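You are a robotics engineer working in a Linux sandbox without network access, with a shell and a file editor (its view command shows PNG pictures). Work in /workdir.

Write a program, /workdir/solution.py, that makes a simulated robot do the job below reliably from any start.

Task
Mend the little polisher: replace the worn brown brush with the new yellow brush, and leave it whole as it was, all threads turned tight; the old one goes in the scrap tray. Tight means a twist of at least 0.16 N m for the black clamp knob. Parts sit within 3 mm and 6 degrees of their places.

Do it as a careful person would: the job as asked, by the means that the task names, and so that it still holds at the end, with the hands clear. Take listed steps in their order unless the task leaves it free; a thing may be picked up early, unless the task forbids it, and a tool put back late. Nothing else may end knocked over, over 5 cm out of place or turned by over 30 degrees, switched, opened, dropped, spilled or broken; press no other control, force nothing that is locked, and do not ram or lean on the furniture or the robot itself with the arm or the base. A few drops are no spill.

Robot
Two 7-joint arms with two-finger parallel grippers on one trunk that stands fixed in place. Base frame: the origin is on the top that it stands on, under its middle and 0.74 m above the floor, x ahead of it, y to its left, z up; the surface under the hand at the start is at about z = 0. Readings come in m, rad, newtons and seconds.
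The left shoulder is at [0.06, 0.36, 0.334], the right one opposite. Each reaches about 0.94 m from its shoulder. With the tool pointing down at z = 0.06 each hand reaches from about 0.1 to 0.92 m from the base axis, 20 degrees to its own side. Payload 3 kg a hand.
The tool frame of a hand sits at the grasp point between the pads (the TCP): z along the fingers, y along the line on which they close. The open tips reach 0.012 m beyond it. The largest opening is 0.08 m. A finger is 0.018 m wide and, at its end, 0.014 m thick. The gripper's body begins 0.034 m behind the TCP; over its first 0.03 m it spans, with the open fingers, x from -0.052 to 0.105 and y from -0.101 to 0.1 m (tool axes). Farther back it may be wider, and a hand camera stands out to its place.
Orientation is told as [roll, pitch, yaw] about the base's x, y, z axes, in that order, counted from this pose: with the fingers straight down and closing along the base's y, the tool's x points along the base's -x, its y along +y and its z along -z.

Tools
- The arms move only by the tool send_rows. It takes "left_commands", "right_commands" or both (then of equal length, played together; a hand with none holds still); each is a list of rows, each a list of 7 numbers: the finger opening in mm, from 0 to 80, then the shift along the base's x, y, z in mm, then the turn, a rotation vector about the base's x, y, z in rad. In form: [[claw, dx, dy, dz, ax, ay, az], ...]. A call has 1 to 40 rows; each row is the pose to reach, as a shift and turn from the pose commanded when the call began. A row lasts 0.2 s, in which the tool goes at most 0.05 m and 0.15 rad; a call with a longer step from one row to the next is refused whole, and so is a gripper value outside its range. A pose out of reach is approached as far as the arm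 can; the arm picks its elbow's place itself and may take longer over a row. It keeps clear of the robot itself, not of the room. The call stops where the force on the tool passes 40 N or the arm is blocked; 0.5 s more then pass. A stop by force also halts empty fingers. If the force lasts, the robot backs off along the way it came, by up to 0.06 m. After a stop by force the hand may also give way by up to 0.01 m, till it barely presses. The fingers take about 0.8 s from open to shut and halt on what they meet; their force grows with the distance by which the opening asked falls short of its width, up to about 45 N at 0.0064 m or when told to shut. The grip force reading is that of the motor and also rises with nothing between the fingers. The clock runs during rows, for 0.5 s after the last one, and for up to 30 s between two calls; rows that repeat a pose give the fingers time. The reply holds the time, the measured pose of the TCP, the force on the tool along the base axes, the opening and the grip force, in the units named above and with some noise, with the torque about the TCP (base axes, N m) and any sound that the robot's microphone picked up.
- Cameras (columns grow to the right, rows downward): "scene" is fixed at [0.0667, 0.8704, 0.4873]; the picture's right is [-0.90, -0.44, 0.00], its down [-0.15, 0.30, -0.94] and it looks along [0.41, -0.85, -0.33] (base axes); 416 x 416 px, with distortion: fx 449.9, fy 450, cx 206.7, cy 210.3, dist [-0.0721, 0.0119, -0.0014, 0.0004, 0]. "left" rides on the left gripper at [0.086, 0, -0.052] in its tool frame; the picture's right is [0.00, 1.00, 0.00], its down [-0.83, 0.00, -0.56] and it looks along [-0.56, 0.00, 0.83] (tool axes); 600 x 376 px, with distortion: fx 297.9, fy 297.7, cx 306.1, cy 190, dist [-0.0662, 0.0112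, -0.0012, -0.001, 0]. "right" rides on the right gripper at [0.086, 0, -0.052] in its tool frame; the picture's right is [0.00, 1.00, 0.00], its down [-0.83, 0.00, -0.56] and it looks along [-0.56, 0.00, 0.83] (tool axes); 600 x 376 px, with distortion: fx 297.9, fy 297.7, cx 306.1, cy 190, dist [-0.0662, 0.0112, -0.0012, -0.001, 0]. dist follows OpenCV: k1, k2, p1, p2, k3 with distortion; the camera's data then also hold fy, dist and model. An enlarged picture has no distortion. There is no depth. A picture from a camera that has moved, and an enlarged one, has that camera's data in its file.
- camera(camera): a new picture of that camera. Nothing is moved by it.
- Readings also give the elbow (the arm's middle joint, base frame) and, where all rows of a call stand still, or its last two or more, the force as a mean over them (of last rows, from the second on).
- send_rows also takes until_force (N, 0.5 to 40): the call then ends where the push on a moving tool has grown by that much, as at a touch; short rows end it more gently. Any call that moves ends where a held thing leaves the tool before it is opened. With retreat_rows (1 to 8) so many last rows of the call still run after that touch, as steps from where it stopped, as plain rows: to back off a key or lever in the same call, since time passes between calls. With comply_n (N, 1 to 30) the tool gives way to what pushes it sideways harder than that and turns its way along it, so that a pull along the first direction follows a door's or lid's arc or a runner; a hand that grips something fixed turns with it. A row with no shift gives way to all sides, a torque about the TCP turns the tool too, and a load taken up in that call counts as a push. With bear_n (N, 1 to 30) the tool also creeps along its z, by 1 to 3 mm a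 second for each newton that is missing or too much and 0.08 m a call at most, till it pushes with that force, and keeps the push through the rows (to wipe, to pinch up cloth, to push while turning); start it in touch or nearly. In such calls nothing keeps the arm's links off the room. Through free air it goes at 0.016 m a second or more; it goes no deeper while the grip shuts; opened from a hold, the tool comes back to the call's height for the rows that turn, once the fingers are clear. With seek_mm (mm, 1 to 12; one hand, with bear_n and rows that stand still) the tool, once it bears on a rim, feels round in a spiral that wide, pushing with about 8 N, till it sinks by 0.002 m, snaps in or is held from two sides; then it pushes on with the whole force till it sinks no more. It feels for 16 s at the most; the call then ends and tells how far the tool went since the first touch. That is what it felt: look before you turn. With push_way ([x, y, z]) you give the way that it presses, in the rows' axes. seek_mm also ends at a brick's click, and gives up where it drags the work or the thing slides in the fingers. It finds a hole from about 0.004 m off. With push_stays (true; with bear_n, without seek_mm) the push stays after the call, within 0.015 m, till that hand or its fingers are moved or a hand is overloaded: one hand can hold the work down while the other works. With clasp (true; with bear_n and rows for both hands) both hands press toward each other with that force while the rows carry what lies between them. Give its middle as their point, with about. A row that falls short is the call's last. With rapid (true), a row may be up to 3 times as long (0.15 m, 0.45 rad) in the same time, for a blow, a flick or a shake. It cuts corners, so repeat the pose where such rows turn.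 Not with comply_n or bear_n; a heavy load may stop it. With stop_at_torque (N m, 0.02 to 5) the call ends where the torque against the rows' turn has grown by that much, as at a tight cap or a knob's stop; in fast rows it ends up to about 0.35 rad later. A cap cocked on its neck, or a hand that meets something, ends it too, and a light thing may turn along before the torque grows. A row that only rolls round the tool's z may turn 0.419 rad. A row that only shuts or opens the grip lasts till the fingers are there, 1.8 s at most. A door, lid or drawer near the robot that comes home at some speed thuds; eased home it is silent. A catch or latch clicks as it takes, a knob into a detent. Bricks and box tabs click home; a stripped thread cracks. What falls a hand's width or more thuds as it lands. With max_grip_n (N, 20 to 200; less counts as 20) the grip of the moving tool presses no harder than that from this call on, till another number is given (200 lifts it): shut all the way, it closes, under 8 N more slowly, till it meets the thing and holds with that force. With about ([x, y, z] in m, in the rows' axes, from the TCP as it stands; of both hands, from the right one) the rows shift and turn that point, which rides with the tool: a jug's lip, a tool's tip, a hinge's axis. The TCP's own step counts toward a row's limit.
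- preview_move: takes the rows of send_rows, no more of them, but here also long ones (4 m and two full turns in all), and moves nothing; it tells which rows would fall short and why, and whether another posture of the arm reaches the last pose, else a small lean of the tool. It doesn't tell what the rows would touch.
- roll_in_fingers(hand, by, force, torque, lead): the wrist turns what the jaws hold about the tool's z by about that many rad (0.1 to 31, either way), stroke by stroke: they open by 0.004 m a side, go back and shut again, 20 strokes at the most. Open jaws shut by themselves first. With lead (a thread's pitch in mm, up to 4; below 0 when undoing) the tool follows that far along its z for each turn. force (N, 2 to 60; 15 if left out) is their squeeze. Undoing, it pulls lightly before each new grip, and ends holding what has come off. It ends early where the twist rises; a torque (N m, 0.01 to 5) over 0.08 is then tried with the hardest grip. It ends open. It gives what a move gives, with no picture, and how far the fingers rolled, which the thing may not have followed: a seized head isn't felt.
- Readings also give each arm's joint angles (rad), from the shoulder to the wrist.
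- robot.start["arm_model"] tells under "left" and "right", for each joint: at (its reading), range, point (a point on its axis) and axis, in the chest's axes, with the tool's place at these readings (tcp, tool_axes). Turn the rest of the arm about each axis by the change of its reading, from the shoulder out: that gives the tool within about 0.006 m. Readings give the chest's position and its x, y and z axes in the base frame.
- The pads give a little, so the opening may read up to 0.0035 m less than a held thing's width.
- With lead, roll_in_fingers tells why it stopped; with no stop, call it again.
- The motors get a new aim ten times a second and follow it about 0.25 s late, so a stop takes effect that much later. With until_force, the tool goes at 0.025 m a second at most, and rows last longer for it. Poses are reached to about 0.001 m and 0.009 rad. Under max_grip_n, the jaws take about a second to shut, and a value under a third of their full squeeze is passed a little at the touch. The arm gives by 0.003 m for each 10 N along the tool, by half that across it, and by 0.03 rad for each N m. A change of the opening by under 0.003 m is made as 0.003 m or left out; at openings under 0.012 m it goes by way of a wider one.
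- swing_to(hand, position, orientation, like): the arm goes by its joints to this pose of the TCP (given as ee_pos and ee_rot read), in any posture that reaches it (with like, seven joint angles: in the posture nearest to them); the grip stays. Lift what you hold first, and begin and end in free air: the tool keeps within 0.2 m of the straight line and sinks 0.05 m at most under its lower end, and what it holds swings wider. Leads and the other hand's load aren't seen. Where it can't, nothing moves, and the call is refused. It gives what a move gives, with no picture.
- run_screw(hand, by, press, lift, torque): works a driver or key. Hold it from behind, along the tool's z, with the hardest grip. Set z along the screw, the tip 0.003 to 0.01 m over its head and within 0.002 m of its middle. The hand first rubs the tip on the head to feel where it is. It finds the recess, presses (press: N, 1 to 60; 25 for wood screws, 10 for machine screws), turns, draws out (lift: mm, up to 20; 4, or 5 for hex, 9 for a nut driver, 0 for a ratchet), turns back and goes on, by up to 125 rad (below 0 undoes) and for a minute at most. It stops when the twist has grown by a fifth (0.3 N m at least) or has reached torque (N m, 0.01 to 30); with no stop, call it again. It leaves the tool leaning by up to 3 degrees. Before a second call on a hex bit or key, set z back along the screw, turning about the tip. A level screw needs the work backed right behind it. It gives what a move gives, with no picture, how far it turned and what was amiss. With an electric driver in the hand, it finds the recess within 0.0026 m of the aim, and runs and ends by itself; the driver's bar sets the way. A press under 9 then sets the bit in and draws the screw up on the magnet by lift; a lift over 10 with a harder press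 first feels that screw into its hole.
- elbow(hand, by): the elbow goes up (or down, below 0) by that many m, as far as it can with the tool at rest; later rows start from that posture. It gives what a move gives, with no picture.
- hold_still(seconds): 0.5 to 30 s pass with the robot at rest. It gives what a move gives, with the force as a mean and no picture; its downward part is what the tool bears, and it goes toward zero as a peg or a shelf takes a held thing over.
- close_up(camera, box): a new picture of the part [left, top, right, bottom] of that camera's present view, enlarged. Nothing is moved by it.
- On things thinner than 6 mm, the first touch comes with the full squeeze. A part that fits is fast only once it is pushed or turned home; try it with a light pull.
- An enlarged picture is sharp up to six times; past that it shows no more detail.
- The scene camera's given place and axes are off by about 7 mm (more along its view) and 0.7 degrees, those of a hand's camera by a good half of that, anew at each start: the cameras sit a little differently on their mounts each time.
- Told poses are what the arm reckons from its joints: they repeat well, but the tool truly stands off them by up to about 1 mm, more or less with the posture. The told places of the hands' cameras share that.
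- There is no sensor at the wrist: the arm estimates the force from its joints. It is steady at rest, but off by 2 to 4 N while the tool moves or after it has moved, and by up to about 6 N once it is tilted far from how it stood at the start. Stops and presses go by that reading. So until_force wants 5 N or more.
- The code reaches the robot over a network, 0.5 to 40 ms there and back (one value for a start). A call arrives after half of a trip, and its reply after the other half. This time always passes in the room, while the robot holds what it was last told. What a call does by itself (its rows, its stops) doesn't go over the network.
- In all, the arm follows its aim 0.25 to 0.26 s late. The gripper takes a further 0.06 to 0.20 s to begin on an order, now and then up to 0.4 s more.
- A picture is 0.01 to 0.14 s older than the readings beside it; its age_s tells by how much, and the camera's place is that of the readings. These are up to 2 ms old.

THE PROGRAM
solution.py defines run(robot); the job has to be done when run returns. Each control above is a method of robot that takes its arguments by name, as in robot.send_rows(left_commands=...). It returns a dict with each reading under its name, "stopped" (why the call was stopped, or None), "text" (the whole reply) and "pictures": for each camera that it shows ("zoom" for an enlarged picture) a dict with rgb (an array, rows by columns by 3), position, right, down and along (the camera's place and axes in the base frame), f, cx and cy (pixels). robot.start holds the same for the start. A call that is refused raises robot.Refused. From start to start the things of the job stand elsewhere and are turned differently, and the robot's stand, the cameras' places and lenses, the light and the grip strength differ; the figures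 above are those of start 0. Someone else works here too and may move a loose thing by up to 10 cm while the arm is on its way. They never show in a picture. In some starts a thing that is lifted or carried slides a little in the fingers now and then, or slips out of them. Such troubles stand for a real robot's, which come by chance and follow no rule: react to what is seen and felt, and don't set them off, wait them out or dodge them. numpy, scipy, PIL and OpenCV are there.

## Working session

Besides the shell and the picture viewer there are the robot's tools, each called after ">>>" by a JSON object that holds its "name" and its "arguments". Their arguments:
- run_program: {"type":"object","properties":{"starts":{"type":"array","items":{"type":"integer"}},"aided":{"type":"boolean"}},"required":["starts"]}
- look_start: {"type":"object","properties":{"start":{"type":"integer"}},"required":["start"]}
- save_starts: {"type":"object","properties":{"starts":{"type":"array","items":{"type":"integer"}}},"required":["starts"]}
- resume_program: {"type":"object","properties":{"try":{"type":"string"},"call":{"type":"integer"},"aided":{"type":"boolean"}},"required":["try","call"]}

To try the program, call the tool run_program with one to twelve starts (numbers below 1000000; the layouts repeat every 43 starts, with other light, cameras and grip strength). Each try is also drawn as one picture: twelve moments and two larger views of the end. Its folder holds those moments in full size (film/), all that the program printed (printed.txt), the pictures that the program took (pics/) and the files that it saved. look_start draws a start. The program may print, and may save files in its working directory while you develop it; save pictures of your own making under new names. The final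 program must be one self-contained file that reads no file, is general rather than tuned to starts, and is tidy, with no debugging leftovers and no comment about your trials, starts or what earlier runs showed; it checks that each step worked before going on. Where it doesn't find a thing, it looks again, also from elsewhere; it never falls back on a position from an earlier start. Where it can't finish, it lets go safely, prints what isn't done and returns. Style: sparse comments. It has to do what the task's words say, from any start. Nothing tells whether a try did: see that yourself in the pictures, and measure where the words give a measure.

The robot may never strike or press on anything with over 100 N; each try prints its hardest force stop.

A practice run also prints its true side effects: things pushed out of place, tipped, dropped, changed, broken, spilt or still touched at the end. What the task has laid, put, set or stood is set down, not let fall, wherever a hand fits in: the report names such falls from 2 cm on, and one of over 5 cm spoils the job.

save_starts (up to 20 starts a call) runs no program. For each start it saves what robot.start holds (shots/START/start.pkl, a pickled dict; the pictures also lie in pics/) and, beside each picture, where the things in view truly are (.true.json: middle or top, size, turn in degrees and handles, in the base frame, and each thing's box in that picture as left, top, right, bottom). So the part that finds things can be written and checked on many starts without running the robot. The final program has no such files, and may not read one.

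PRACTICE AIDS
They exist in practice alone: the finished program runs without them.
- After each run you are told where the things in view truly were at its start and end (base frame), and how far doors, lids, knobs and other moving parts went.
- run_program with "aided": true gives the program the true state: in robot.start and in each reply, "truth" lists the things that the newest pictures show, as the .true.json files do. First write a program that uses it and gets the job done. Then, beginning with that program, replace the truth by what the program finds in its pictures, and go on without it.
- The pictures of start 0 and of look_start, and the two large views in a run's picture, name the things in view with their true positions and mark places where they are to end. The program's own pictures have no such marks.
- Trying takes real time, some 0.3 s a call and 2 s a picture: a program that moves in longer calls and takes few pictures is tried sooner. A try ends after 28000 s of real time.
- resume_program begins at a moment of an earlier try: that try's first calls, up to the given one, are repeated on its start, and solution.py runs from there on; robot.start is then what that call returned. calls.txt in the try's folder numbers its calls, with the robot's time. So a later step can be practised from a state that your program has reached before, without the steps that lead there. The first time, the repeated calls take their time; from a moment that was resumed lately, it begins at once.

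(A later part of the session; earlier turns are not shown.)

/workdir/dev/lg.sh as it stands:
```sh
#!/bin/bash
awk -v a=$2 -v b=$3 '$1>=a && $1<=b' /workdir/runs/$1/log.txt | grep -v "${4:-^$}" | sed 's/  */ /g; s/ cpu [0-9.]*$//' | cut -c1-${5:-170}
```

```bash
cd /workdir; dev/lg.sh $(ls runs | tail -1) 880 2030 "fit(\|find(" 140
```

```text
 889.4 #16 measure_part(view4,black brush) -> black brush spot=[0.3641,0.0109,0. ] err_mm=[ 1.1 -0.1]
 889.4 #16 reach_tumbled(left,black brush,black brush)
 890.8 #17 travel(left,[ 0.339,-0.024, 0.058],0.9460,0.0000)
 906.4 #23 grasp(left,black brush,0.0780) -> False
 910.4 #26 grasp(left,black brush,0.0780) -> True
 910.4 #26 pinch_rim(left,black brush,black brush) -> True
 911.7 #27 hand_over(left,black brush)
 936.4 #35 grasp(right,black brush) -> True
 941.6 #39 pick_up -> False
 941.6 #39 park(right)
 952.0 #43 vault(left,[0.1241,0.5913,0.42 ],1.3000,0.7854) -> None
 952.0 #43 parking(right,black brush) -> ([ 0.3 ,-0.05, 0. ],0.9000)
 952.0 #43 set_down(right,[ 0.3 ,-0.05, 0. ],0.0000,0.9000)
 952.0 #43 travel(right,[ 0.3 ,-0.05 , 0.0738],0.9000,0.0000)
 966.9 #47 [send_rows right pos=[ 0.2998,-0.0497, 0.0347] F=[-0.5,-0.4, 0.8] w=0.0300 stop=stopped in row 7 (right hand): the force on the t
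 967.9 #48 [send_rows right pos=[ 0.2998,-0.0497, 0.0347] F=[-0.2,-0.3, 1.2] w=0.0300 stop=stopped in row 2 (right hand): the force on the t
 967.9 #48 touch(right,0.0288) -> 0.0347
 972.2 #52 set_down -> True
 972.2 #52 choose(black brush,polisher) -> (right,0.7854,polisher)
 972.2 #52 pick_up(right,black brush,0.7854)
 972.2 #52 travel(right,[ 0.299 ,-0.0514, 0.22 ],-0.1384,0.7854)
 978.7 #56 measure_part(view7,black brush) -> black brush spot=[ 0.3 ,-0.0501, 0. ] err_mm=[ 1. -0.1]
 983.0 #59 grasp(right,black brush,0.0300) -> True
 984.3 #60 pick_up -> True
 984.3 #60 put_on(right,black brush)
 984.3 #60 reach_spindle(right,black brush)
 984.3 #60 lookout(right,[0.278,0.139,0.087],0.0280,-0.9413,0.7854)
 984.3 #61 travel(right,[0.3428,0.0501,0.22 ],-0.9413,0.7854)
 988.7 #63 lookout -> view9
 988.7 #63 measure_spindle(view9) -> True spot=[ 0.2781, 0.1408,-0.8029] err_mm=[0.1 1.8]
 988.7 #63 reach_spindle -> -0.9413
 990.3 #65 in_fingers(right) -> 0.0009
 996.9 #68 [send_rows right pos=[0.2778,0.1406,0.1213] F=[ 0.5,-1.8, 0.3] w=0.0310 stop=stopped in row 5 (right hand): the force on the tool
 997.8 #69 [send_rows right pos=[0.278 ,0.1407,0.1213] F=[ 0. ,-1.3, 0.8] w=0.0310 stop=stopped in row 2 (right hand): the force on the tool
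 997.8 #69 touch(right,0.1168) -> 0.1213
 997.8 #69 slide_on(right,0.1208) -> True
```

```bash
cd /workdir && cat dev/build.sh && dev/build.sh && cp solution.py /tmp/clean.py && wc -l solution.py && awk 'length>120' solution.py | head && ls dev
```

```text
#!/bin/bash
cd /workdir
cat dev/a_head.py dev/b_kin.py dev/c_see.py dev/d_arm.py dev/e_job.py $@ > solution.py
python3 -c "import ast;ast.parse(open('/workdir/solution.py').read())"
1406 solution.py
a_head.py
b_kin.py
bak1
bak2
build.sh
c_see.py
cam.py
check.py
d_arm.py
debug.py
drop.py
e1.py
e10.py
e2.py
e3.py
e4.py
e5.py
e6.py
e7.py
e8.py
e9.py
e_job.py
ev.py
exp_lib.py
fake.py
good_048.py
kin.py
lg.sh
lib.py
model0.py
mont.py
off.py
reach.py
restore.py
sub.py
t1.py
x1.py
x10.py
x11.py
x12.py
x2.py
x3.py
x4.py
x5.py
x6.py
x7.py
x8.py
x9.py
```

```bash
cd /workdir && sed -n 1,520p solution.py
```

```text
"""Replace the worn brush of the little polisher.

The parts come off the spindle one by one and wait on the table, the worn brush goes in the tray,
and the stack is built up again on the new brush. All places are measured with the hands' cameras.
"""
from collections import namedtuple
from contextlib import suppress
from dataclasses import dataclass, replace

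import cv2
import numpy as np
from scipy import ndimage, optimize
from scipy.spatial.transform import Rotation as Rot

UP = np.array([0.0, 0.0, 1.0])
TOOL_DOWN = np.diag([-1.0, 1.0, -1.0])
# At this lean the spindle passes between the palm and the hand's camera.
LEAN = np.pi / 4
# Heights of the TCP that clear the spindle, and everything on the table.
TRAVEL, HIGH = 0.22, 0.36
MEETING = np.array([0.36, 0.0, HIGH])

SPINDLE_TOP = 0.170
KNOB_ON_TIP = 0.166
COLLAR_TOP = 0.046
BASE_TOP = 0.040
TRAY_FLOOR = 0.004
# About how high a wheel lies that has fallen on the tray, the polisher or another part.
PERCH = 0.02
# How far from a wheel's axis the open fingers come down beside its rim.
STANDOFF = 0.043
BORE = 0.0064
PITCH = 0.00125
# The knob needs 0.16 N m; the rest covers the error of the arm's reading.
TWIST = 0.35

TABLE, RED, NOT_RED, GOLD, BLUE, PLAIN, BROWN, DARK, LIGHT = range(9)

# An upright box with rounded corners, whose faces along x may lean inward.
Solid = namedtuple('Solid', 'x y yaw half_x half_y round top bottom taper', defaults=[-1.0, 0.0])

# The robot's mast, the things along the back of the table, and the walls.
FIXTURES = (Solid(0, 0, 0, 0, 0, 0.03, 2.0), Solid(0, 0, 0, 0, 0, 0.05, 0.06), Solid(0, 0, 0, 0.075, 0.027, 0, 0.13),
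            Solid(1.6, 0, 0, 1.0, 2.0, 0, 0.04), Solid(1.63, 0, 0, 1.0, 2.0, 0, 0.21),
            Solid(1.6, -1.4, 0, 1.02, 0.95, 0, 0.11), Solid(1.76, 0, 0, 1.0, 2.0, 0, 2.0),
            Solid(0, 1.88, 0, 2.0, 1.0, 0, 2.0), Solid(0, -1.88, 0, 2.0, 1.0, 0, 2.0))

# Balls round the gripper and the wrist: x, y, z in the tool frame, and the radius.
HAND_BALLS = np.array(
    [[0, y, -0.004, 0.013] for y in (-0.034, 0.034)]
    + [[0, y, z, 0.024] for y in (-0.082, -0.04, 0, 0.04, 0.082) for z in (-0.056, -0.088)]
    + [[0.094, 0, -0.066, 0.026], [-0.041, 0, -0.055, 0.02], [-0.041, 0, -0.075, 0.02]]
    + [[0, 0, z, 0.052] for z in (-0.14, -0.19, -0.24)])


class Trouble(Exception):
    """The job can't go on."""


class Again(Trouble):
    """The step has to be planned anew."""


class Slip(Trouble):
    """The part has left the fingers of the arm that is given with this."""


def wrap(angle):
    return (angle + np.pi) % (2 * np.pi) - np.pi


def heading(yaw):
    return np.stack(np.broadcast_arrays(np.cos(yaw), np.sin(yaw), 0.0), -1)


def at(xy, z):
    return np.array([xy[0], xy[1], z])


def apart(a, b):
    return np.hypot(a[0] - b[0], a[1] - b[1])


def stance(yaw, lean=0.0):
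    """Tool axes with the wrist leaning toward yaw and the camera on top."""
    angles = np.stack(np.broadcast_arrays(0.0, lean, yaw), -1)
    return Rot.from_euler('xyz', angles).as_matrix() @ TOOL_DOWN


def turn_between(a, b):
    return Rot.from_matrix(a @ b.T).magnitude()


def span(half, step):
    return step * np.arange(-int(half / step), int(half / step) + 1)


def lattice(*axes):
    return np.stack(np.meshgrid(*axes, indexing='ij'), -1).reshape(-1, len(axes))


def circle(radius, z, count):
    return radius * heading(np.linspace(0, 2 * np.pi, count, endpoint=False)) + z * UP


def frame(half_x, half_y, z):
    shares = np.linspace(-0.85, 0.85, 5)
    return np.r_[lattice(half_x * shares, [-half_y, half_y], [z]), lattice([-half_x, half_x], half_y * shares, [z])]


def board(rises, sides):
    """Points on the leaflet's sloping face, from the middle of its front edge."""
    return lattice(rises, sides) @ np.array([[0.5, 0, 0.866], [0, 1, 0]])


def pattern(*groups):
    """Points with the colour expected at each, from groups of (points, colour)."""
    return (np.concatenate([points for points, _ in groups]),
            np.concatenate([np.full(len(points), 1 << colour, np.uint16) for points, colour in groups]))


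def rings(*faces):
    return pattern(*((circle(radius, z, 16), colour) for radius, z, colour in faces))


def post(xy, radius, top):
    return Solid(xy[0], xy[1], 0.0, 0.0, 0.0, radius, top)


def distance(solids, points):
    """Distance of points from the nearest solid."""
    nearest = np.full(points.shape[:-1], 1.0)
    for s in solids:
        dx, dy = points[..., 0] - s.x, points[..., 1] - s.y
        u = np.abs(dx * np.cos(s.yaw) + dy * np.sin(s.yaw)) - s.half_x
        u = (u + s.taper * points[..., 2]) / np.hypot(1, s.taper)
        v = np.abs(dy * np.cos(s.yaw) - dx * np.sin(s.yaw)) - s.half_y
        side = np.hypot(np.maximum(u, 0), np.maximum(v, 0)) + np.minimum(np.maximum(u, v), 0) - s.round
        above = np.maximum(points[..., 2] - s.top, s.bottom - points[..., 2])
        outside = np.hypot(np.maximum(side, 0), np.maximum(above, 0))
        nearest = np.minimum(nearest, outside + np.minimum(np.maximum(side, above), 0))
    return nearest


@dataclass(eq=False)
class Thing:
    name: str
    looks: tuple = ()
    yaws: tuple = (0.0,)
    least: float = 0.85  # share of its looks that has to match
    shown: float = 0.75  # share that has to be in view


@dataclass(eq=False)
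class Part(Thing):
    rims: tuple = ()  # circles: radius, height over the foot
    height: float = 0.029
    radius: float = 0.047
    grip: float = 0.0338  # height of the TCP over the foot
    width: float = 0.030  # as the fingers read it
    lean: float = LEAN
    lobe: float = 0.0
    aside: float = 0.0  # how far off its axis the fingers take it


BASE = Thing('polisher', pattern((frame(0.078, 0.058, BASE_TOP), RED), (frame(0.071, 0.051, BASE_TOP), RED),
                                 (frame(0.094, 0.074, 0.025), NOT_RED), (frame(0.104, 0.084, 0.025), TABLE)),
             tuple(span(1.5, 0.31)), least=0.65)
HALF_HIDDEN_BASE = replace(BASE, least=0.57, shown=0.5)
TRAY = Thing('scrap tray', pattern((frame(0.069, 0.059, 0.016), PLAIN), (frame(0.05, 0.04, 0.01), PLAIN),
                                   (frame(0.083, 0.073, 0.012), TABLE), (frame(0.093, 0.083, 0.012), TABLE)),
             tuple(span(1.5, 0.35)))
LEAFLET = Thing('leaflet', pattern((board([0.008, 0.02], span(0.2, 0.049)), PLAIN),
                                   (board([0.02, 0.04, 0.06], [-0.2, 0.2]), PLAIN),
                                   (lattice([-0.008, -0.02], span(0.2, 0.049), [0.0]), TABLE),
                                   (board([0.005, 0.02, 0.035], [-0.222, 0.222]), TABLE)),
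                tuple(span(0.65, 0.1)), least=0.88, shown=0.5)

HUB = ((BORE, 0.029), (0.015, 0.029), (0.016, 0.028))
WHEEL_RIM = (0.0469, 0.018)
WORN = Part('worn brush', rings((0.003, 0.029, DARK), (0.011, 0.029, BROWN), (0.019, 0.019, BROWN),
                                (0.027, 0.017, BROWN)), rims=HUB + ((0.021, 0.019),))
YELLOW = Part('yellow brush', rings((0.027, 0.017, GOLD), (0.040, 0.017, GOLD), (0.056, 0.005, TABLE)),
              least=0.78, rims=HUB + ((0.021, 0.019),))
BLACK = Part('black brush', rings((0.012, 0.029, LIGHT), (0.026, 0.017, DARK), (0.039, 0.017, DARK),
                                  (0.056, 0.005, TABLE)), rims=HUB + ((0.021, 0.019),))
CREAM = Part('buffing wheel', rings((0.012, 0.029, BLUE), (0.024, 0.018, PLAIN), (0.042, 0.018, PLAIN),
                                    (0.056, 0.005, TABLE)), least=0.78, rims=HUB + ((0.0197, 0.019), WHEEL_RIM))
SPACER = Part('spacer', rings((0.010, 0.012, GOLD), (0.012, 0.012, GOLD), (0.022, 0.005, TABLE)),
              rims=((0.0071, 0.012), (0.0149, 0.0115)), height=0.012, radius=0.015, grip=0.017, width=0.029)
FLANGE = Part('flange', rings((0.012, 0.008, PLAIN), (0.022, 0.003, PLAIN), (0.032, 0.001, TABLE)),
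              rims=((0.0064, 0.013), (0.013, 0.013), (0.026, 0.0028)), height=0.013, radius=0.026, grip=0.0188,
              width=0.025)
KNOB = Part('knob', rings((0.006, 0.013, PLAIN), (0.014, 0.013, PLAIN), (0.026, 0.013, TABLE)),
            rims=((0.0185, 0.0185), (0.0185, 0.007)), height=0.020, radius=0.020, grip=0.014, width=0.0375,
            lean=0.0, lobe=0.0013)
# What shows of the bare spindle's foot, and of the wheel under the knob.
COLLAR = Part('collar', rims=((0.0178, 0.0), (0.0198, -0.003)), grip=0.0)
WHEEL = Part('wheel', rims=(WHEEL_RIM,), grip=0.0)

OVER_THE_BRUSH = (SPACER, BLACK, CREAM, FLANGE, KNOB)
WHEELS = (WORN, YELLOW, BLACK, CREAM)


def on_edge(part, colour):
    hoop = circle(0.75 * part.radius, 0, 12)[:, ::-1] + part.radius * UP
    around = frame(part.height / 2 + 0.011, part.radius + 0.007, part.radius)
    return replace(part, looks=pattern((hoop, colour), (around, TABLE)), yaws=tuple(span(1.5, 0.3)), rims=(),
                   grip=part.radius)


def on_hub(wheel):
    """Upside down, a wheel fits between the fingers only near its rim."""
    face = tuple((radius, z + 0.01) for radius, z in wheel.rims[len(HUB):])
    return replace(wheel, rims=((0.0071, wheel.height), *face), grip=0.018, width=0.078, aside=0.032)


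def without_table(part):
    points, bits = part.looks
    return replace(part, looks=(points[bits != 1 << TABLE], bits[bits != 1 << TABLE]), least=0.85)


PERCHED = {part: without_table(part) for part in WHEELS}

# How else a part may lie after a fall: upside down, or on its edge with its axis along the yaw.
TUMBLED = {
    **{wheel: (on_hub(wheel),) for wheel in WHEELS},
    SPACER: (on_edge(SPACER, GOLD),),
    FLANGE: (replace(FLANGE, rims=((BORE, 0.013), (0.026, 0.013)), grip=0.0145, width=0.05),),
    KNOB: (replace(KNOB, looks=rings((0.0075, 0.02, GOLD), (0.015, 0.013, PLAIN), (0.026, 0.007, TABLE)),
                   rims=((0.004, 0.02), (0.0105, 0.02)), lobe=0.0), on_edge(KNOB, PLAIN)),
}


class Chain:
    """Kinematics of one arm, for many postures at once."""

    def __init__(self, model, chest):
        self.zero = np.array(model['at'])
        self.low, self.high = np.array(model['range']).T
        self.point = np.array(model['point']) + chest
        self.axis = np.array(model['axis'])
        self.axis /= np.linalg.norm(self.axis, axis=1)[:, None]
        self.tcp = np.array(model['tcp']) + chest
        self.tool = Rot.from_matrix(np.array(model['tool_axes']).T).as_matrix()
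        self.shoulder = self.point[0]
        self.mirror = np.sign(self.axis[0, 2])

    def forward(self, q):
        R = np.tile(np.eye(3), (len(q), 1, 1))
        t = np.zeros((len(q), 3))
        points, axes = [], []
        for j in range(7):
            points.append(R @ self.point[j] + t)
            axes.append(R @ self.axis[j])
            R = R @ Rot.from_rotvec(np.outer(q[:, j] - self.zero[j], self.axis[j])).as_matrix()
            t = points[-1] - R @ self.point[j]
        return R @ self.tcp + t, R @ self.tool, np.stack(points, 1), np.stack(axes, 1)

    def inverse(self, p, R):
        """Postures with the elbow straight up, and how far each stays from the joints' limits."""
        out = p - 0.21 * R[:, :, 2] - self.shoulder
        bearing = np.arctan2(out[:, 1], out[:, 0])
        yaw = np.arctan2(-R[:, 0, 1], R[:, 1, 1])
        middle = (self.low[6] + self.high[6]) / 2
        q = np.tile([0, 0, 0, 2.1, 0, 1.1, 0], (len(p), 1))
        q[:, 0] = self.mirror * bearing
        q[:, 6] = middle + wrap(self.mirror * (bearing - yaw) - middle)
        free = [0, 1, 3, 4, 5, 6]
        for _ in range(20):
            tcp, tool, points, axes = self.forward(q)
            miss = np.c_[p - tcp, 0.3 * Rot.from_matrix(R @ tool.transpose(0, 2, 1)).as_rotvec()]
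            J = np.concatenate([np.cross(axes, tcp[:, None] - points), 0.3 * axes], 2)[:, free]
            step = np.linalg.solve(J @ J.transpose(0, 2, 1) + 1e-4 * np.eye(6), J @ miss[..., None])[..., 0]
            q[:, free] += step / np.maximum(1, np.abs(step).max(1) / 0.4)[:, None]
            q = np.clip(q, self.low, self.high)
        slack = np.minimum(q - self.low, self.high - q).min(1)
        slack = np.minimum(slack, 0.4 * (q[:, 3] - 0.6))
        return q, np.where(np.linalg.norm(miss, axis=1) < 0.002, slack, -1.0)

    def balls(self, q):
        """Centres and radii of balls that cover the hand, the wrist and the forearm."""
        tcp, tool, points, _ = self.forward(q)
        hand = tcp[:, None] + HAND_BALLS[:, :3] @ tool.transpose(0, 2, 1)
        shares = np.linspace(0, 1, 6)[:, None]
        arm = points[:, 4:5] * (1 - shares) + points[:, 3:4] * shares
        return np.concatenate([hand, arm], 1), np.r_[HAND_BALLS[:, 3], np.full(6, 0.08)]


def colours(rgb):
    """One bit for each class of colour that a pixel belongs to."""
    r, g, b = np.moveaxis(cv2.GaussianBlur(rgb, (0, 0), 1.0) + 4, -1, 0)
    warm, cool = np.log(r / g), np.log(b / g)
    warmest = np.interp(r, [40, 100], [0.36, 0.2])
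    table = (warm < -0.42 * cool - 0.09) & (warm < warmest) & (cool < -0.12)
    gold = (cool < -0.85) & (warm >= warmest) & (warm < 0.85)
    red = (cool > -0.85) & (warm > 0.75)
    blue = cool > 0.4
    plain = ~(table | gold | red | blue)
    dark = plain & (r < 60)
    classes = {TABLE: table, RED: red, NOT_RED: ~red, GOLD: gold, BLUE: blue, PLAIN: plain,
               BROWN: plain & (warm > 0.2), DARK: dark, LIGHT: ~dark & ~table}
    return sum(mask.astype(np.uint16) << bit for bit, mask in classes.items())


class View:
    """A picture of a hand's camera, placed by the hand's own pose and the camera's mount."""

    def __init__(self, picture, pos, rot, mount):
        self.picture = picture
        self.place(pos, rot, mount)
        self.rgb = picture['rgb'].astype(np.float32)
        self.colours = colours(self.rgb)
        self.tone = np.sqrt(self.rgb + 4)
        self.clear = np.ones(self.rgb.shape[:2], np.uint8)

    def place(self, pos, rot, mount):
        self.pos, self.rot = pos, rot
        self.eye = pos + rot @ mount[:3]
        self.axes = rot @ Rot.from_rotvec(mount[3:]).as_matrix()

    def pixels(self, points):
        lens = self.picture
        x, y, z = np.moveaxis((points - self.eye) @ self.axes, -1, 0)
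        z = np.maximum(z, 1e-3)
        x, y = np.clip(x / z, -1.5, 1.5), np.clip(y / z, -1.5, 1.5)
        k1, k2, p1, p2, k3 = lens.get('dist', np.zeros(5))
        s = x * x + y * y
        gain = 1 + s * (k1 + s * (k2 + s * k3))
        u = x * gain + 2 * p1 * x * y + p2 * (s + 2 * x * x)
        v = y * gain + 2 * p2 * x * y + p1 * (s + 2 * y * y)
        return np.stack([lens['cx'] + lens['f'] * u, lens['cy'] + lens.get('fy', lens['f']) * v], -1)

    def hide(self, corners):
        """Leave out what lies behind a convex body, given in the tool frame."""
        hull = cv2.convexHull(self.pixels(self.pos + corners @ self.rot.T).round().astype(np.int32))
        cv2.fillConvexPoly(self.clear, hull, 0)
        self.colours *= self.clear

    def read(self, image, pixels, smooth=True):
        grid = pixels.astype(np.float32).reshape(len(pixels), -1, 2)
        mode = cv2.INTER_LINEAR if smooth else cv2.INTER_NEAREST
        parts = [cv2.remap(image, grid[i:i + 30000], None, mode) for i in range(0, len(grid), 30000)]
        return np.concatenate(parts).reshape(pixels.shape[:-1] + image.shape[2:])

    def shows(self, pixels):
        inner = np.pad(self.clear[3:-3, 3:-3], 3)
        return self.read(inner, pixels, smooth=False) > 0

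    def across(self, points, tangents):
        pixels = self.pixels(points)
        along = self.pixels(points + 1e-4 * tangents) - pixels
        return pixels, along[..., ::-1] * [1, -1] / (np.linalg.norm(along, axis=-1, keepdims=True) + 1e-9)

    def marks(self, points, tangents, reach):
        """The strongest edge across each point: its pixel, its normal, and whether there is one."""
        pixels, normals = self.across(points, tangents)
        steps = span(reach + 2, 0.25)
        profile = self.read(self.rgb, pixels[:, None] + steps[:, None] * normals[:, None])
        slope = np.linalg.norm(ndimage.gaussian_filter1d(profile, 2.5, 1, order=1, mode='nearest'), axis=2)
        slope *= 2 / np.sqrt(profile.mean((1, 2)) + 4)[:, None]
        rows, peak = np.arange(len(pixels)), slope[:, 8:-8].argmax(1) + 8
        before, top, after = (slope[rows, peak + k] for k in (-1, 0, 1))
        shift = steps[peak] + 0.125 * (before - after) / np.minimum(before - 2 * top + after, -1e-6)
        sharp = (top > 0.25) & (top >= before) & (top >= after) & self.shows(pixels)
        return pixels + np.where(sharp, shift, 0)[:, None] * normals, normals, sharp


def votes(views, thing, spots, z):
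    """For each view and spot (x, y, yaw): the share of a thing's looks that is in view, and the share that matches."""
    points, bits = thing.looks
    cos, sin = np.cos(spots[:, 2:]), np.sin(spots[:, 2:])
    world = np.stack(np.broadcast_arrays(spots[:, :1] + cos * points[:, 0] - sin * points[:, 1],
                                         spots[:, 1:2] + sin * points[:, 0] + cos * points[:, 1],
                                         z + points[:, 2]), -1)
    found = np.array([view.read(view.colours, view.pixels(world), smooth=False) for view in views])
    return (found > 0).mean(2), (found & bits > 0).mean(2)


def search(views, thing, middle, reach, z=0.0, taken=()):
    """The spot (x, y, yaw) within reach of the middle where a thing's looks fit best; None if they fit nowhere."""
    step = min(0.015, 0.2 * np.abs(thing.looks[0][:, :2]).max())
    turn = np.ptp(thing.yaws[:2])
    spots = lattice(middle[0] + span(reach[0], step), middle[1] + span(reach[1], step), thing.yaws)
    for _ in range(3):
        seen, right = np.concatenate([votes(views, thing, chunk, z)
                                      for chunk in np.array_split(spots, len(spots) // 5000 + 1)], 2)
        score = np.linalg.norm(np.maximum(right - 0.5 * seen, 0) / np.sqrt(seen + 0.3), 4, axis=0)
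        score *= distance(taken, spots * [1, 1, 0]) > 0.005
        first = score.argmax()
        near = (np.abs(spots - spots[first]) <= [0.02, 0.02, 0.2]).all(1)
        best = np.average(spots, 0, near * np.exp((score - score[first]) / 0.01))
        step, turn = step / 2.5, turn / 2.5
        spots = best + lattice(step * np.arange(-4, 5), step * np.arange(-4, 5), np.unique(turn * np.arange(-2, 3)))
    seen, right = seen[:, first], right[:, first]
    return best if score[first] > 0 and np.any((right >= thing.least * seen) & (seen >= thing.shown)) else None


def snap(edges, start, spread):
    """Adjust parameters till the edges that they give lie on the pictures' edges.

    Returns the parameters and, for each set of edges, the share of it that was met.
    """
    free = spread > 0

    def full(values):
        params = start.copy()
        params[free] += values * spread[free]
        return params

    def misses(values):
        return [((view.pixels(points) - marks) * normals).sum(1)[sharp & open_]
                for (view, points, _, _), (marks, normals, sharp, open_) in zip(edges(full(values)), found)]

    values = np.zeros(free.sum())
    for reach in (2.5, 1.5, 1.0):
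        found = [(*view.marks(points, tangents, reach), open_ & view.shows(view.pixels(points)))
                 for view, points, tangents, open_ in edges(full(values))]
        values = optimize.least_squares(lambda v: np.concatenate(misses(v) + [0.4 * v]), values,
                                        loss='cauchy', f_scale=0.3 * reach, max_nfev=20).x
    shares = [(np.abs(miss) < 0.6).sum() / max(marks[3].sum(), 30) for miss, marks in zip(misses(values), found)]
    return full(values), shares


def outline(part, held=False):
    """Points and tangents of a part's rims, from where the TCP grips it."""
    rims = part.rims + (((BORE, 0.0),) if held else ())
    points = np.concatenate([circle(radius, z - part.grip, 48) for radius, z in rims])
    angles = np.arctan2(points[:, 1], points[:, 0])
    return (points + part.lobe * np.cos(6 * angles)[:, None] * heading(angles),
            heading(angles + np.pi / 2) - 6 * part.lobe / part.radius * np.sin(6 * angles)[:, None] * heading(angles))


def in_sight(part, points, eye):
    """Which rim points the part's own higher faces leave open to the eye."""
    inner = np.hypot(points[:, 0], points[:, 1]) < BORE + 1e-5
    open_ = np.ones(len(points), bool)
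    for radius, z in part.rims:
        rise = z - part.grip - points[:, 2]
        ray = points + (eye - points) * (rise / (eye[2] - points[:, 2]))[:, None]
        out = np.hypot(ray[:, 0], ray[:, 1])
        open_ &= (rise < 0.002) | np.where(inner, out < BORE, out > radius + 0.0005)
    return open_


def rims(view, part, centre, axes, held=False):
    points, tangents = outline(part, held)
    return view, centre + points @ axes.T, tangents @ axes.T, in_sight(part, points, (view.eye - centre) @ axes)


def fit(view, part, centre, spread, axes=np.eye(3), held=False):
    """Shift and turn, within spread and in these axes, that lay a part's rims on the picture, and the share met."""
    spread = np.array(spread, float)
    trials = lattice(*(span(half, step) for half, step in zip(spread, (7e-4, 7e-4, 15e-4, 0.1, 0.1, 0.15))))
    points, tangents = outline(part, held)
    open_ = in_sight(part, points, (view.eye - centre) @ axes)
    turns = (axes @ Rot.from_rotvec(trials[:, 3:]).as_matrix()).transpose(0, 2, 1)
    pixels, normals = view.across(centre + (trials[:, :3] @ axes.T)[:, None] + points[open_] @ turns,
                                  tangents[open_] @ turns)
    contrast = view.read(view.tone, pixels + 0.8 * normals) - view.read(view.tone, pixels - 0.8 * normals)
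    score = np.tanh(np.linalg.norm(contrast, axis=2) / 2) * view.shows(pixels)

    def edges(p):
        return [rims(view, part, centre + axes @ p[:3], axes @ Rot.from_rotvec(p[3:]).as_matrix(), held)]

    params, (share,) = snap(edges, trials[score.mean(1).argmax()], spread)
    return params, share


def pad_edges(view):
    """Where the black pads of the open fingers meet the white."""
    shares = np.linspace(0, 1, 16)[:, None]
    points = np.r_[[0.00974, 0.0489, -0.004] + shares * [0, 0, 0.011],
                   [0.005, 0.0471, -0.00674] - shares * [0.012, 0, 0]]
    points = np.r_[points, points * [1, -1, 1]]
    tangents = np.tile(np.repeat([[0, 0, 1.0], [1.0, 0, 0]], 16, 0), (2, 1))
    return view, view.pos + points @ view.rot.T, tangents @ view.rot.T, np.ones(64, bool)


def mount_by_pads(view, mount):
    """The camera's place on the hand, from the open fingers in its picture."""
    _, points, _, _ = pad_edges(view)
    outward = 0.0008 * np.repeat([1, -1], 32)[:, None] * view.rot[:, 1]
    shifts = lattice(span(0.013, 0.001), span(0.013, 0.001), span(0.021, 0.0015)) @ view.axes.T
    moved = points[::2] - shifts[:, None]
    light = np.log(view.tone.mean(2))
    step = view.read(light, view.pixels(moved + outward[::2])) - view.read(light, view.pixels(moved - outward[::2]))
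    score = np.tanh(2 * step).reshape(-1, 4, 8).mean(2)
    shift = shifts[(score.min(1) + score.mean(1)).argmax()] @ view.rot

    def edges(p):
        view.place(view.pos, view.rot, p)
        return [pad_edges(view)]

    mount, (share,) = snap(edges, mount + np.r_[shift, 0, 0, 0], np.repeat([0.005, 0.004], 3))
    return mount, share


def mount_by_part(views, mount, part, centre):
    """The camera's mount from views of the open fingers and of one part at several heights."""
    def edges(p):
        for view in views:
            view.place(view.pos, view.rot, p[:6])
        return [rims(view, part, at(p[6:], centre[2]), np.eye(3)) for view in views] + [pad_edges(v) for v in views]

    # A turn about the pads brings the views' first estimates together.
    seen = []
    for view in views:
        view.place(view.pos, view.rot, mount)
        seen.append(view.pixels(centre + fit(view, part, centre, (0.009, 0.009, 0, 0, 0, 0))[0][:3]))
    pads = views[0].pixels(pad_edges(views[0])[1])

    def misses(p):
        edges(p)
        apart = [view.pixels(at(p[6:], centre[2])) - pixel for view, pixel in zip(views, seen)]
        return np.r_[np.ravel(apart), 0.2 * np.ravel(views[0].pixels(pad_edges(views[0])[1]) - pads)]

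    params = optimize.least_squares(misses, np.r_[mount, centre[:2]], x_scale=0.001).x
    params, shares = snap(edges, params, np.repeat([0.005, 0.015, 0.01], [3, 3, 2]))
    edges(params)
```

```bash
cd /workdir && sed -n 520,960p solution.py
```

```text
    edges(params)
    return params[:6], params[6:], min(shares[:len(views)])


class Arm:
    """One arm with its gripper and camera; aim and aim_rot are the pose last commanded."""

    def __init__(self, robot, name, state):
        self.robot, self.name, self.state = robot, name, state
        self.chain = Chain(state['arm_model'][name], np.array(state['chest position']))
        self.side = np.sign(self.chain.shoulder[1])
        self.rest_yaw = 1.3 * self.side
        self.rest_point = at(self.chain.shoulder, 0.42) + 0.24 * heading(self.rest_yaw)
        self.opening = min(80.0, 1000 * self.width)
        self.held = None
        self.level = 0.0  # the lean at which the held part is level
        self.resting = False
        self.calibrated = False
        self.blocked = []
        self.aim, self.aim_rot = self.pos, self.rot
        camera = robot.start['pictures'][name]
        axes = np.array([camera['right'], camera['down'], camera['along']]).T
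        self.mount = np.r_[(camera['position'] - self.pos) @ self.rot, Rot.from_matrix(self.rot.T @ axes).as_rotvec()]

    def reading(self, key):
        return np.array(self.state[f'{self.name}_{key}'], float)

    @property
    def pos(self):
        return self.reading('ee_pos')

    @property
    def rot(self):
        return Rot.from_euler('xyz', self.reading('ee_rot')).as_matrix() @ TOOL_DOWN

    @property
    def width(self):
        return float(self.reading('width'))

    @property
    def yaw(self):
        return np.arctan2(-self.aim_rot[0, 1], self.aim_rot[1, 1])

    @property
    def lean(self):
        return np.arctan2(-self.aim_rot[:, 2] @ heading(self.yaw), -self.aim_rot[2, 2])

    def call(self, tool, **options):
        try:
            reply = getattr(self.robot, tool)(**options)
        except self.robot.Refused as refusal:
            return {'stopped': f'refused: {refusal}'}
        self.state.update(reply)
        return reply

    def bearing(self, point):
        return np.arctan2(point[1] - self.chain.shoulder[1], point[0] - self.chain.shoulder[0])

    def check_hold(self, stopped):
        if self.held and ('left the tool' in (stopped or '') or self.width < self.opening / 1000 + 0.003):
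            self.held = None
            raise Slip(self)

    def follow(self, points, rots, settle=0, **options):
        """Go through these poses; returns why the move was stopped, if it was."""
        self.resting = False
        for first in range(0, len(points), 22):
            p, R = points[first:first + 22], rots[first:first + 22]
            rows = np.c_[np.full(len(p), self.opening), 1000 * (p - self.aim),
                         Rot.from_matrix(R @ self.aim_rot.T).as_rotvec()].tolist()
            rows += rows[-1:] * settle * (first + 22 >= len(points))
            stopped = self.call('send_rows', **{f'{self.name}_commands': rows}, **options)['stopped']
            self.aim, self.aim_rot = p[-1], R[-1]
            if stopped and 'as much as was asked' in stopped:
                self.aim = at(self.aim, self.pos[2])
            elif stopped or np.linalg.norm(self.pos - self.aim) > 0.006 or turn_between(self.aim_rot, self.rot) > 0.04:
                self.aim, self.aim_rot = self.pos, self.rot
                stopped = stopped or 'fell short'
            self.check_hold(stopped)
            if stopped:
                return stopped
        return None

    def glide(self, point, rot=None, step=0.03, swivel=0.12, **options):
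        turn = np.zeros(3) if rot is None else Rot.from_matrix(rot @ self.aim_rot.T).as_rotvec()
        count = int(max(np.linalg.norm(point - self.aim) / step, np.linalg.norm(turn) / swivel)) + 1
        shares = np.linspace(0, 1, count + 1)[1:, None]
        return self.follow(self.aim + shares * (point - self.aim),
                           Rot.from_rotvec(shares * turn).as_matrix() @ self.aim_rot, **options)

    def move(self, point, rot=None, **options):
        """Glide to a pose that has to be reached."""
        if self.glide(point, rot, **options):
            self.baulk(point, self.yaw)

    def feel(self, z, force, step=0.006):
        """Go straight up or down to this height; returns whether a touch stopped the hand before."""
        stopped = self.glide(at(self.aim, z), step=step, until_force=force)
        if stopped == 'fell short':
            self.baulk(self.aim, self.yaw)
        return bool(stopped)

    def touch(self, z):
        """Go down gently, to this height at most; returns the height that is reached."""
        # Noise in the force can stop the hand in free air, so a stop is tried once more.
        if self.feel(z, 6, step=0.002):
            self.feel(z, 6, step=0.002)
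        return self.pos[2]

    def descend(self, z, step=0.006):
        """Go down with open fingers; returns False, with the hand eased off, if they land on something."""
        if self.feel(z, 8, step) and self.pos[2] > z + 0.002:
            self.glide(self.pos + 0.002 * UP)
            return False
        return True

    def baulk(self, point, yaw):
        """Give up a way to a place and start over from the resting posture."""
        self.blocked.append((point, yaw))
        self.rest()
        raise Again

    def vault(self, point, yaw, lean):
        """Go high over everything to a pose; returns why that failed, if it did."""
        if self.glide(at(self.aim, max(self.aim[2], HIGH))) and self.aim[2] > TRAVEL - 0.01:
            self.glide(at(self.aim - 0.08 * heading(self.bearing(self.aim)), HIGH))
        self.raise_elbow()
        over = at(point, max(point[2], HIGH))
        stopped = self.swing(over, stance(yaw, lean))
        if stopped:
            self.unwind()
            stopped = self.swing(over, stance(yaw, lean)) and self.follow(*self.route(over, yaw, lean, HIGH))
        return stopped or self.glide(point, settle=1)

    def rest(self):
        if not self.resting and all(self.vault(self.rest_point, self.rest_yaw, LEAN) for _ in range(3)):
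            raise Trouble(f"the {self.name} arm can't get out of the way")
        self.resting = True

    def fingers(self, opening):
        if abs(opening - self.opening) > 1:
            self.opening = opening
            self.follow(self.aim[None], self.aim_rot[None], settle=1)

    def grasp(self, part, width=None):
        """Take hold of a part; opens again and returns False if nothing of its width is there."""
        width = width or part.width
        # Short of shut, so that emptied fingers don't close on the spindle.
        self.fingers(1000 * width - 9)
        if abs(self.width - width) > 0.004:
            self.release(1000 * width + 25)
            return False
        self.held, self.level = part, self.lean
        return True

    def pinch_rim(self, wheel, lie):
        """Take the wheel just ahead of the open fingers by its rim, at another place whenever it is squeezed out."""
        for turn in (0.31, -0.31) * 3:
            self.glide(self.aim + 0.014 * heading(self.yaw), step=0.003, settle=1, until_force=12)
            if self.grasp(wheel, lie.width):
                return True
            centre, yaw = self.aim + 0.04 * heading(self.yaw), self.yaw + turn
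            self.move(centre - STANDOFF * heading(yaw), stance(yaw), step=0.006)
        return False

    def release(self, opening=55):
        self.held = None
        self.fingers(min(opening, 80))

    def swing(self, point, rot):
        """Go by the joints, in free air, to the posture with the elbow up."""
        posture = self.chain.inverse(point[None], rot[None])[0][0]
        stopped = self.call('swing_to', hand=self.name, position=point.tolist(), like=posture.tolist(),
                            orientation=Rot.from_matrix(rot @ TOOL_DOWN).as_euler('xyz').tolist())['stopped']
        self.resting = False
        self.aim, self.aim_rot = (self.pos, self.rot) if stopped else (point, rot)
        self.check_hold(stopped)
        return stopped

    def unwind(self):
        """Turn a twisted upper arm back where it stands upright, so that the hand keeps still meanwhile."""
        if abs(self.reading('joint angles')[2]) > 1:
            points = self.aim + span(0.15, 0.01)[:, None] * heading(self.bearing(self.aim))
            postures = self.chain.inverse(points, np.tile(self.aim_rot, (len(points), 1, 1)))[0]
            self.glide(points[np.abs(postures[:, 1]).argmin()])
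            self.check_hold(self.call('elbow', hand=self.name, by=0.2)['stopped'])
            self.swing(self.aim, self.aim_rot)

    def raise_elbow(self):
        """Bring the elbow back up, where the plans expect it, if it has sunk."""
        posture = self.chain.inverse(self.aim[None], self.aim_rot[None])[0]
        sunk = self.chain.forward(posture)[2][0, 3, 2] - self.reading('elbow')[2]
        if sunk > 0.05:
            self.check_hold(self.call('elbow', hand=self.name, by=float(sunk))['stopped'])

    def spin(self, centre, angle):
        """Turn the knob anticlockwise by about this angle, following its thread; returns whether it was there."""
        way, middle, height, turned = np.sign(angle), self.yaw, self.aim[2], 0.0
        for _ in range(30):
            self.release(50)
            self.glide(at(centre, height + PITCH * turned / (2 * np.pi)))
            self.glide(self.aim, stance(middle - 1.4 * way), swivel=0.4, settle=1)
            if not self.grasp(KNOB):
                return False
            begin = wrap(self.yaw - middle)
            stroke = way * min(1.4 - way * begin, abs(angle - turned))
            stopped = self.glide(self.aim + PITCH * stroke / (2 * np.pi) * UP, stance(middle + begin + stroke),
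                                 swivel=0.4, settle=1, **({} if way > 0 else {'stop_at_torque': 0.3}))
            turned += wrap(self.yaw - middle) - begin
            if abs(angle - turned) < 0.5 or stopped not in (None, 'fell short'):
                break
        self.release(50)
        self.glide(self.aim, stance(middle - 0.6 * way), swivel=0.4, settle=1)
        return True

    def roll(self, by, **options):
        lead = np.sign(by) * 1000 * PITCH
        reply = self.call('roll_in_fingers', hand=self.name, by=by, force=25, lead=lead, **options)
        self.aim, self.aim_rot, self.opening = self.pos, self.rot, 1000 * self.width
        return reply['stopped'] or '', abs(reply.get('fingers rolled', 0))

    def slide_on(self, seat):
        """Push the held part down the spindle; returns whether it has got to its seat."""
        for _ in range(4):
            if not self.feel(seat + 0.005, 8):
                self.touch(seat - 0.004)
            if self.pos[2] < seat + 0.002:
                break
            self.glide(self.pos + at(self.pos - self.aim, 0) / 2)
        # The part may hang a little low in the fingers.
        return -0.003 < self.pos[2] - seat < 0.0095

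    def dab(self, xy):
        """Touch down with the held knob at this place; returns the height of the touch."""
        self.move(at(self.aim, self.pos[2] + 0.006), step=0.004)
        self.move(at(xy, self.aim[2]), settle=1)
        return self.touch(KNOB_ON_TIP + KNOB.grip - 0.004)

    def catch_tip(self):
        """Dab the held knob round in a spiral till it sinks on to the spindle's tip; returns whether it has."""
        middle = self.aim - 0.0005 * heading(self.yaw)
        # Well off the middle it can only land on top, which tells how low it hangs in the fingers.
        on_top = min(self.dab(middle + side * heading(self.yaw + np.pi / 2)) for side in (-0.005, 0.005))
        for k in range(19):
            sunk = on_top - self.dab(middle + 0.0006 * np.sqrt(k) * heading(2.4 * k))
            if sunk > 0.002:
                return sunk < 0.006
        return False

    def route(self, point, yaw, lean, height):
        """Poses that lead up, round the arm's own base at this height or above, and down."""
        start, end = (np.array([apart(p, self.chain.shoulder), self.bearing(p), wrap(y - self.bearing(p)), tip, p[2]])
                      for p, y, tip in ((self.aim, self.yaw, self.lean), (point, yaw, lean)))
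        # The wrist may be wound by more than half a turn.
        wound = -self.chain.mirror * self.reading('joint angles')[6]
        start[2] = wound + wrap(start[2] - wound)
        keys = [start, np.r_[start[:4], max(start[4], height)], np.r_[end[:4], max(end[4], height)], end]
        legs = [end[None]]
        for a, b in zip(keys[-2::-1], keys[:0:-1]):
            out, round_, turn, tip, rise = b - a
            length = np.linalg.norm([out, max(a[0], b[0]) * round_, rise])
            rows = max(length / 0.028, np.hypot(round_ + turn, tip) / 0.08)
            shares = np.linspace(0, np.pi, int(np.ceil(rows - 1e-6)), endpoint=False)
            legs.insert(0, a + (1 - np.cos(shares))[:, None] / 2 * (b - a))
        out, bearing, turn, tip, z = np.concatenate(legs).T
        points = at(self.chain.shoulder, 0) + out[:, None] * heading(bearing) + z[:, None] * UP
        return points, stance(bearing + turn, tip)

    def merit(self, points, rots, solids):
        """For each pose: 1 or more if it is well clear of the joints' limits and the solids, below 0 if not."""
        postures, slack = self.chain.inverse(points, rots)
        centres, radii = self.chain.balls(postures)
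        room = (distance(solids, centres) - radii).min(1)
        if self.held:
            rim = points[:, None] + circle(self.held.radius, 0.01 - self.held.grip, 8)
            room = np.minimum(room, distance(solids, rim).min(1))
        return np.minimum(slack / 0.4, room / 0.03)

    def look(self, mask=True):
        view = View(self.call('camera', camera=self.name)['pictures'][self.name], self.pos, self.rot, self.mount)
        for side in (-1, 1) if mask else ():
            pad = self.width / 2
            view.hide(lattice([-0.011, 0.011], side * (pad + np.array([0, 0.016])), [-0.008, 0.012]))
            view.hide(np.r_[lattice([-0.011, 0.011], side * (pad + np.array([0.006, 0.018])), [-0.006]),
                            lattice([-0.013, 0.013], side * (pad + np.array([0.012, 0.04])), [-0.035])])
        return view

    def look_past(self):
        """A view of the room, without what the hand holds."""
        view = self.look()
        if self.held:
            radius, grip = self.held.radius + 0.003, self.held.grip
            view.hide(np.r_[circle(radius, 0.02 - grip, 24), circle(radius, -grip, 24)] @ stance(0, self.level))
        return view

    def in_fingers(self):
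        """How far the held part lies off the TCP toward the wrist; None if it has tipped in the fingers."""
        view = self.look()
        axes = view.rot @ stance(0, self.level).T
        level, share = fit(view, self.held, view.pos, (0.005, 0.001, 0, 0, 0, 0), axes, held=True)
        loose, better = fit(view, self.held, view.pos, (0.006, 0.001, 0.007, 0, 0.3, 0), axes, held=True)
        if better > max(share + 0.15, 0.5) and abs(loose[4]) > 0.08:
            return None
        return level[0] if share > 0.33 else 0.0


class Job:
    def __init__(self, robot):
        state = dict(robot.start)
        self.arms = [Arm(robot, name, state) for name in ('left', 'right')]
        self.stack = [WORN, *OVER_THE_BRUSH]
        self.spots = {}
        self.floors = {}
        self.room = None
        self.decoys = []
        self.tight = True

    # What is where

    def seat(self, part):
        """Height of a part's foot on the spindle."""
        under = self.stack[:self.stack.index(part)] if part in self.stack else self.stack
        return COLLAR_TOP + sum(p.height for p in under) + 0.001 * (part is KNOB)

    def other(self, arm):
        return next(each for each in self.arms if each is not arm)

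    def home(self, part):
        if part in self.stack:
            return BASE
        return TRAY if self.floors.get(part) == TRAY_FLOOR else None

    def body(self, thing):
        """The solids that make up a thing where it stands."""
        x, y, yaw = self.spots[thing]
        if thing is BASE:
            return [Solid(x, y, yaw, 0.087, 0.067, 0, BASE_TOP), post((x, y), 0.01, SPINDLE_TOP + 0.005),
                    post((x, y), 0.047 if self.stack else 0.02, self.seat(None))]
        if thing is TRAY:
            return [Solid(x, y, yaw, 0.075, 0.065, 0, 0.022)]
        if thing is LEAFLET:
            ridge = at((x, y), 0) + 0.17 * heading(yaw)
            return [Solid(*ridge[:2], yaw, 0.17, 0.21, 0.008, 0.29, taper=0.577)]
        return [post((x, y), thing.radius, self.floors[thing] + thing.height)]

    def bodies(self, *but):
        return [solid for thing in self.spots if thing not in but for solid in self.body(thing)]

    def solids(self, arm, but=None):
        """What an arm has to keep clear of while the other one rests."""
        solids = [*FIXTURES, *self.bodies(but)]
        for each in self.arms:
            x, y, _ = each.chain.shoulder
            solids += [post((x, y), 0.07, 0.14), post((x, y), 0.058, 0.4), Solid(x - 0.07, y, 0, 0.08, 0.1, 0, 0.04)]
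            if each is not arm:
                solids += [Solid(x, y, each.rest_yaw, 0, 0.07, 0.06, 0.75),
                           Solid(*each.rest_point[:2], each.rest_yaw, 0.16, 0, 0.1, 0.75, 0.39)]
        return solids

    def find(self, thing, views, middle, reach, fallen=False):
        """Note where the views show a thing near the middle; returns whether they do."""
        taken = self.bodies(thing, TRAY if thing is WORN else None) + self.decoys if isinstance(thing, Part) else []
        lies = [(lie, 0.0, taken) for lie in (thing, *TUMBLED.get(thing, ()) * fallen)]
        if fallen and thing in PERCHED:
            hubs = [post(self.spots[part], 0.02, 1) for part in self.floors if part is not thing]
            lies.append((PERCHED[thing], PERCH, hubs + [solid for solid in taken if solid.top > BASE_TOP]))
        for lie, floor, taken in lies:
            spot = search(views, lie, middle, reach, floor, taken)
            if spot is not None:
                self.spots[thing] = spot
                if isinstance(thing, Part):
                    inset = -distance([self.body(TRAY)[0]._replace(top=1)], at(spot, 0)) if thing is WORN else 0
                    self.floors[thing] = TRAY_FLOOR if inset > 0.045 else floor
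                return True
        return False

    def notice(self, view):
        """Follow things that no longer show where they were."""
        for thing, spot in list(self.spots.items()):
            seen, right = np.ravel(votes([view], thing, spot[None], self.floors.get(thing, 0.0)))
            if seen > 0.9 and right < (thing.least - 0.2) * seen and self.home(thing) is not TRAY:
                self.find(thing, [view], spot, (0.12, 0.12))

    def survey(self):
        views = []
        for arm in self.arms:
            arm.release(80)
            arm.glide(at(arm.aim, max(arm.aim[2], 0.40)))
            arm.rest()
        for arm in self.arms:
            for _ in range(3):
                mount, share = mount_by_pads(arm.look(mask=False), arm.mount)
                if share > 0.6:
                    arm.mount = mount
                    break
                arm.swing(arm.aim + 0.03 * UP, stance(0.4 * arm.side, 0.5))
            else:
                raise Trouble(f"the {arm.name} camera doesn't show the fingers")
            views.append(arm.look())
        missing = [BASE, TRAY, LEAFLET, YELLOW]
        for point in ((0.42, 0.18, 0.45), (0.48, 0.38, 0.45), (0.32, 0.12, 0.5)):
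            for arm in self.arms:
                arm.swing(np.array(point) * [1, arm.side, 1], stance(0, 0.6))
                views.append(arm.look())
                arm.rest()
            missing = [thing for thing in missing if not self.find(thing, views, (0.32, 0), (0.32, 0.68))]
            if not missing:
                break
        if set(missing) - {LEAFLET}:
            raise Trouble("can't find the " + ', '.join(thing.name for thing in missing))
        cells = lattice(np.arange(0, 0.7, 0.005), np.arange(-0.8, 0.8, 0.005), [0.0]).reshape(140, -1, 3)
        free = np.any([view.read(view.colours, view.pixels(cells), smooth=False) >> TABLE & 1 for view in views], 0)
        room = 0.005 * ndimage.distance_transform_edt(np.pad(free, 1))[1:-1, 1:-1]
        self.room = cells[::5, ::5].reshape(-1, 3), room[::5, ::5].ravel()

    def hunt(self, arm, thing, middle):
        """Look for a thing from higher up and from all sides."""
        self.activate(arm)
        lookouts = [at(middle, 0.38) + reach * heading(yaw) for reach, yaw in
                    ((0.1, 0), (0.2, 1.2), (0.2, -1.2), (0.12, 2.6), (0.12, -2.6))]
        for point in lookouts + [np.array([0.42, y * arm.side, 0.45]) for y in (0.18, 0.4, -0.05)]:
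            merit, yaw = self.approach(arm, point, [point[2]], 0.6)
            if merit > 0:
                self.travel(arm, point, yaw, 0.6)
                if self.find(thing, [arm.look_past()], point, (0.35, 0.35), fallen=True):
                    return True
        return False

    def locate(self, arm, part, middle):
        """Find a loose part from where the hand is, or else from elsewhere."""
        view = arm.look()
        if not (self.find(part, [view], middle, (0.13, 0.13), fallen=True) or self.hunt(arm, part, middle)):
            raise Trouble(f"can't find the {part.name}")
        self.notice(view)

    # Getting there

    def approach(self, arm, xy, heights, lean, but=None, yaws=None, standoff=0.0):
        """The best yaw to work at a place from, with its merit."""
        turns = span(2.4, 0.15) if yaws is None else wrap(yaws - arm.bearing(xy))
        yaws = arm.bearing(xy) + turns
```

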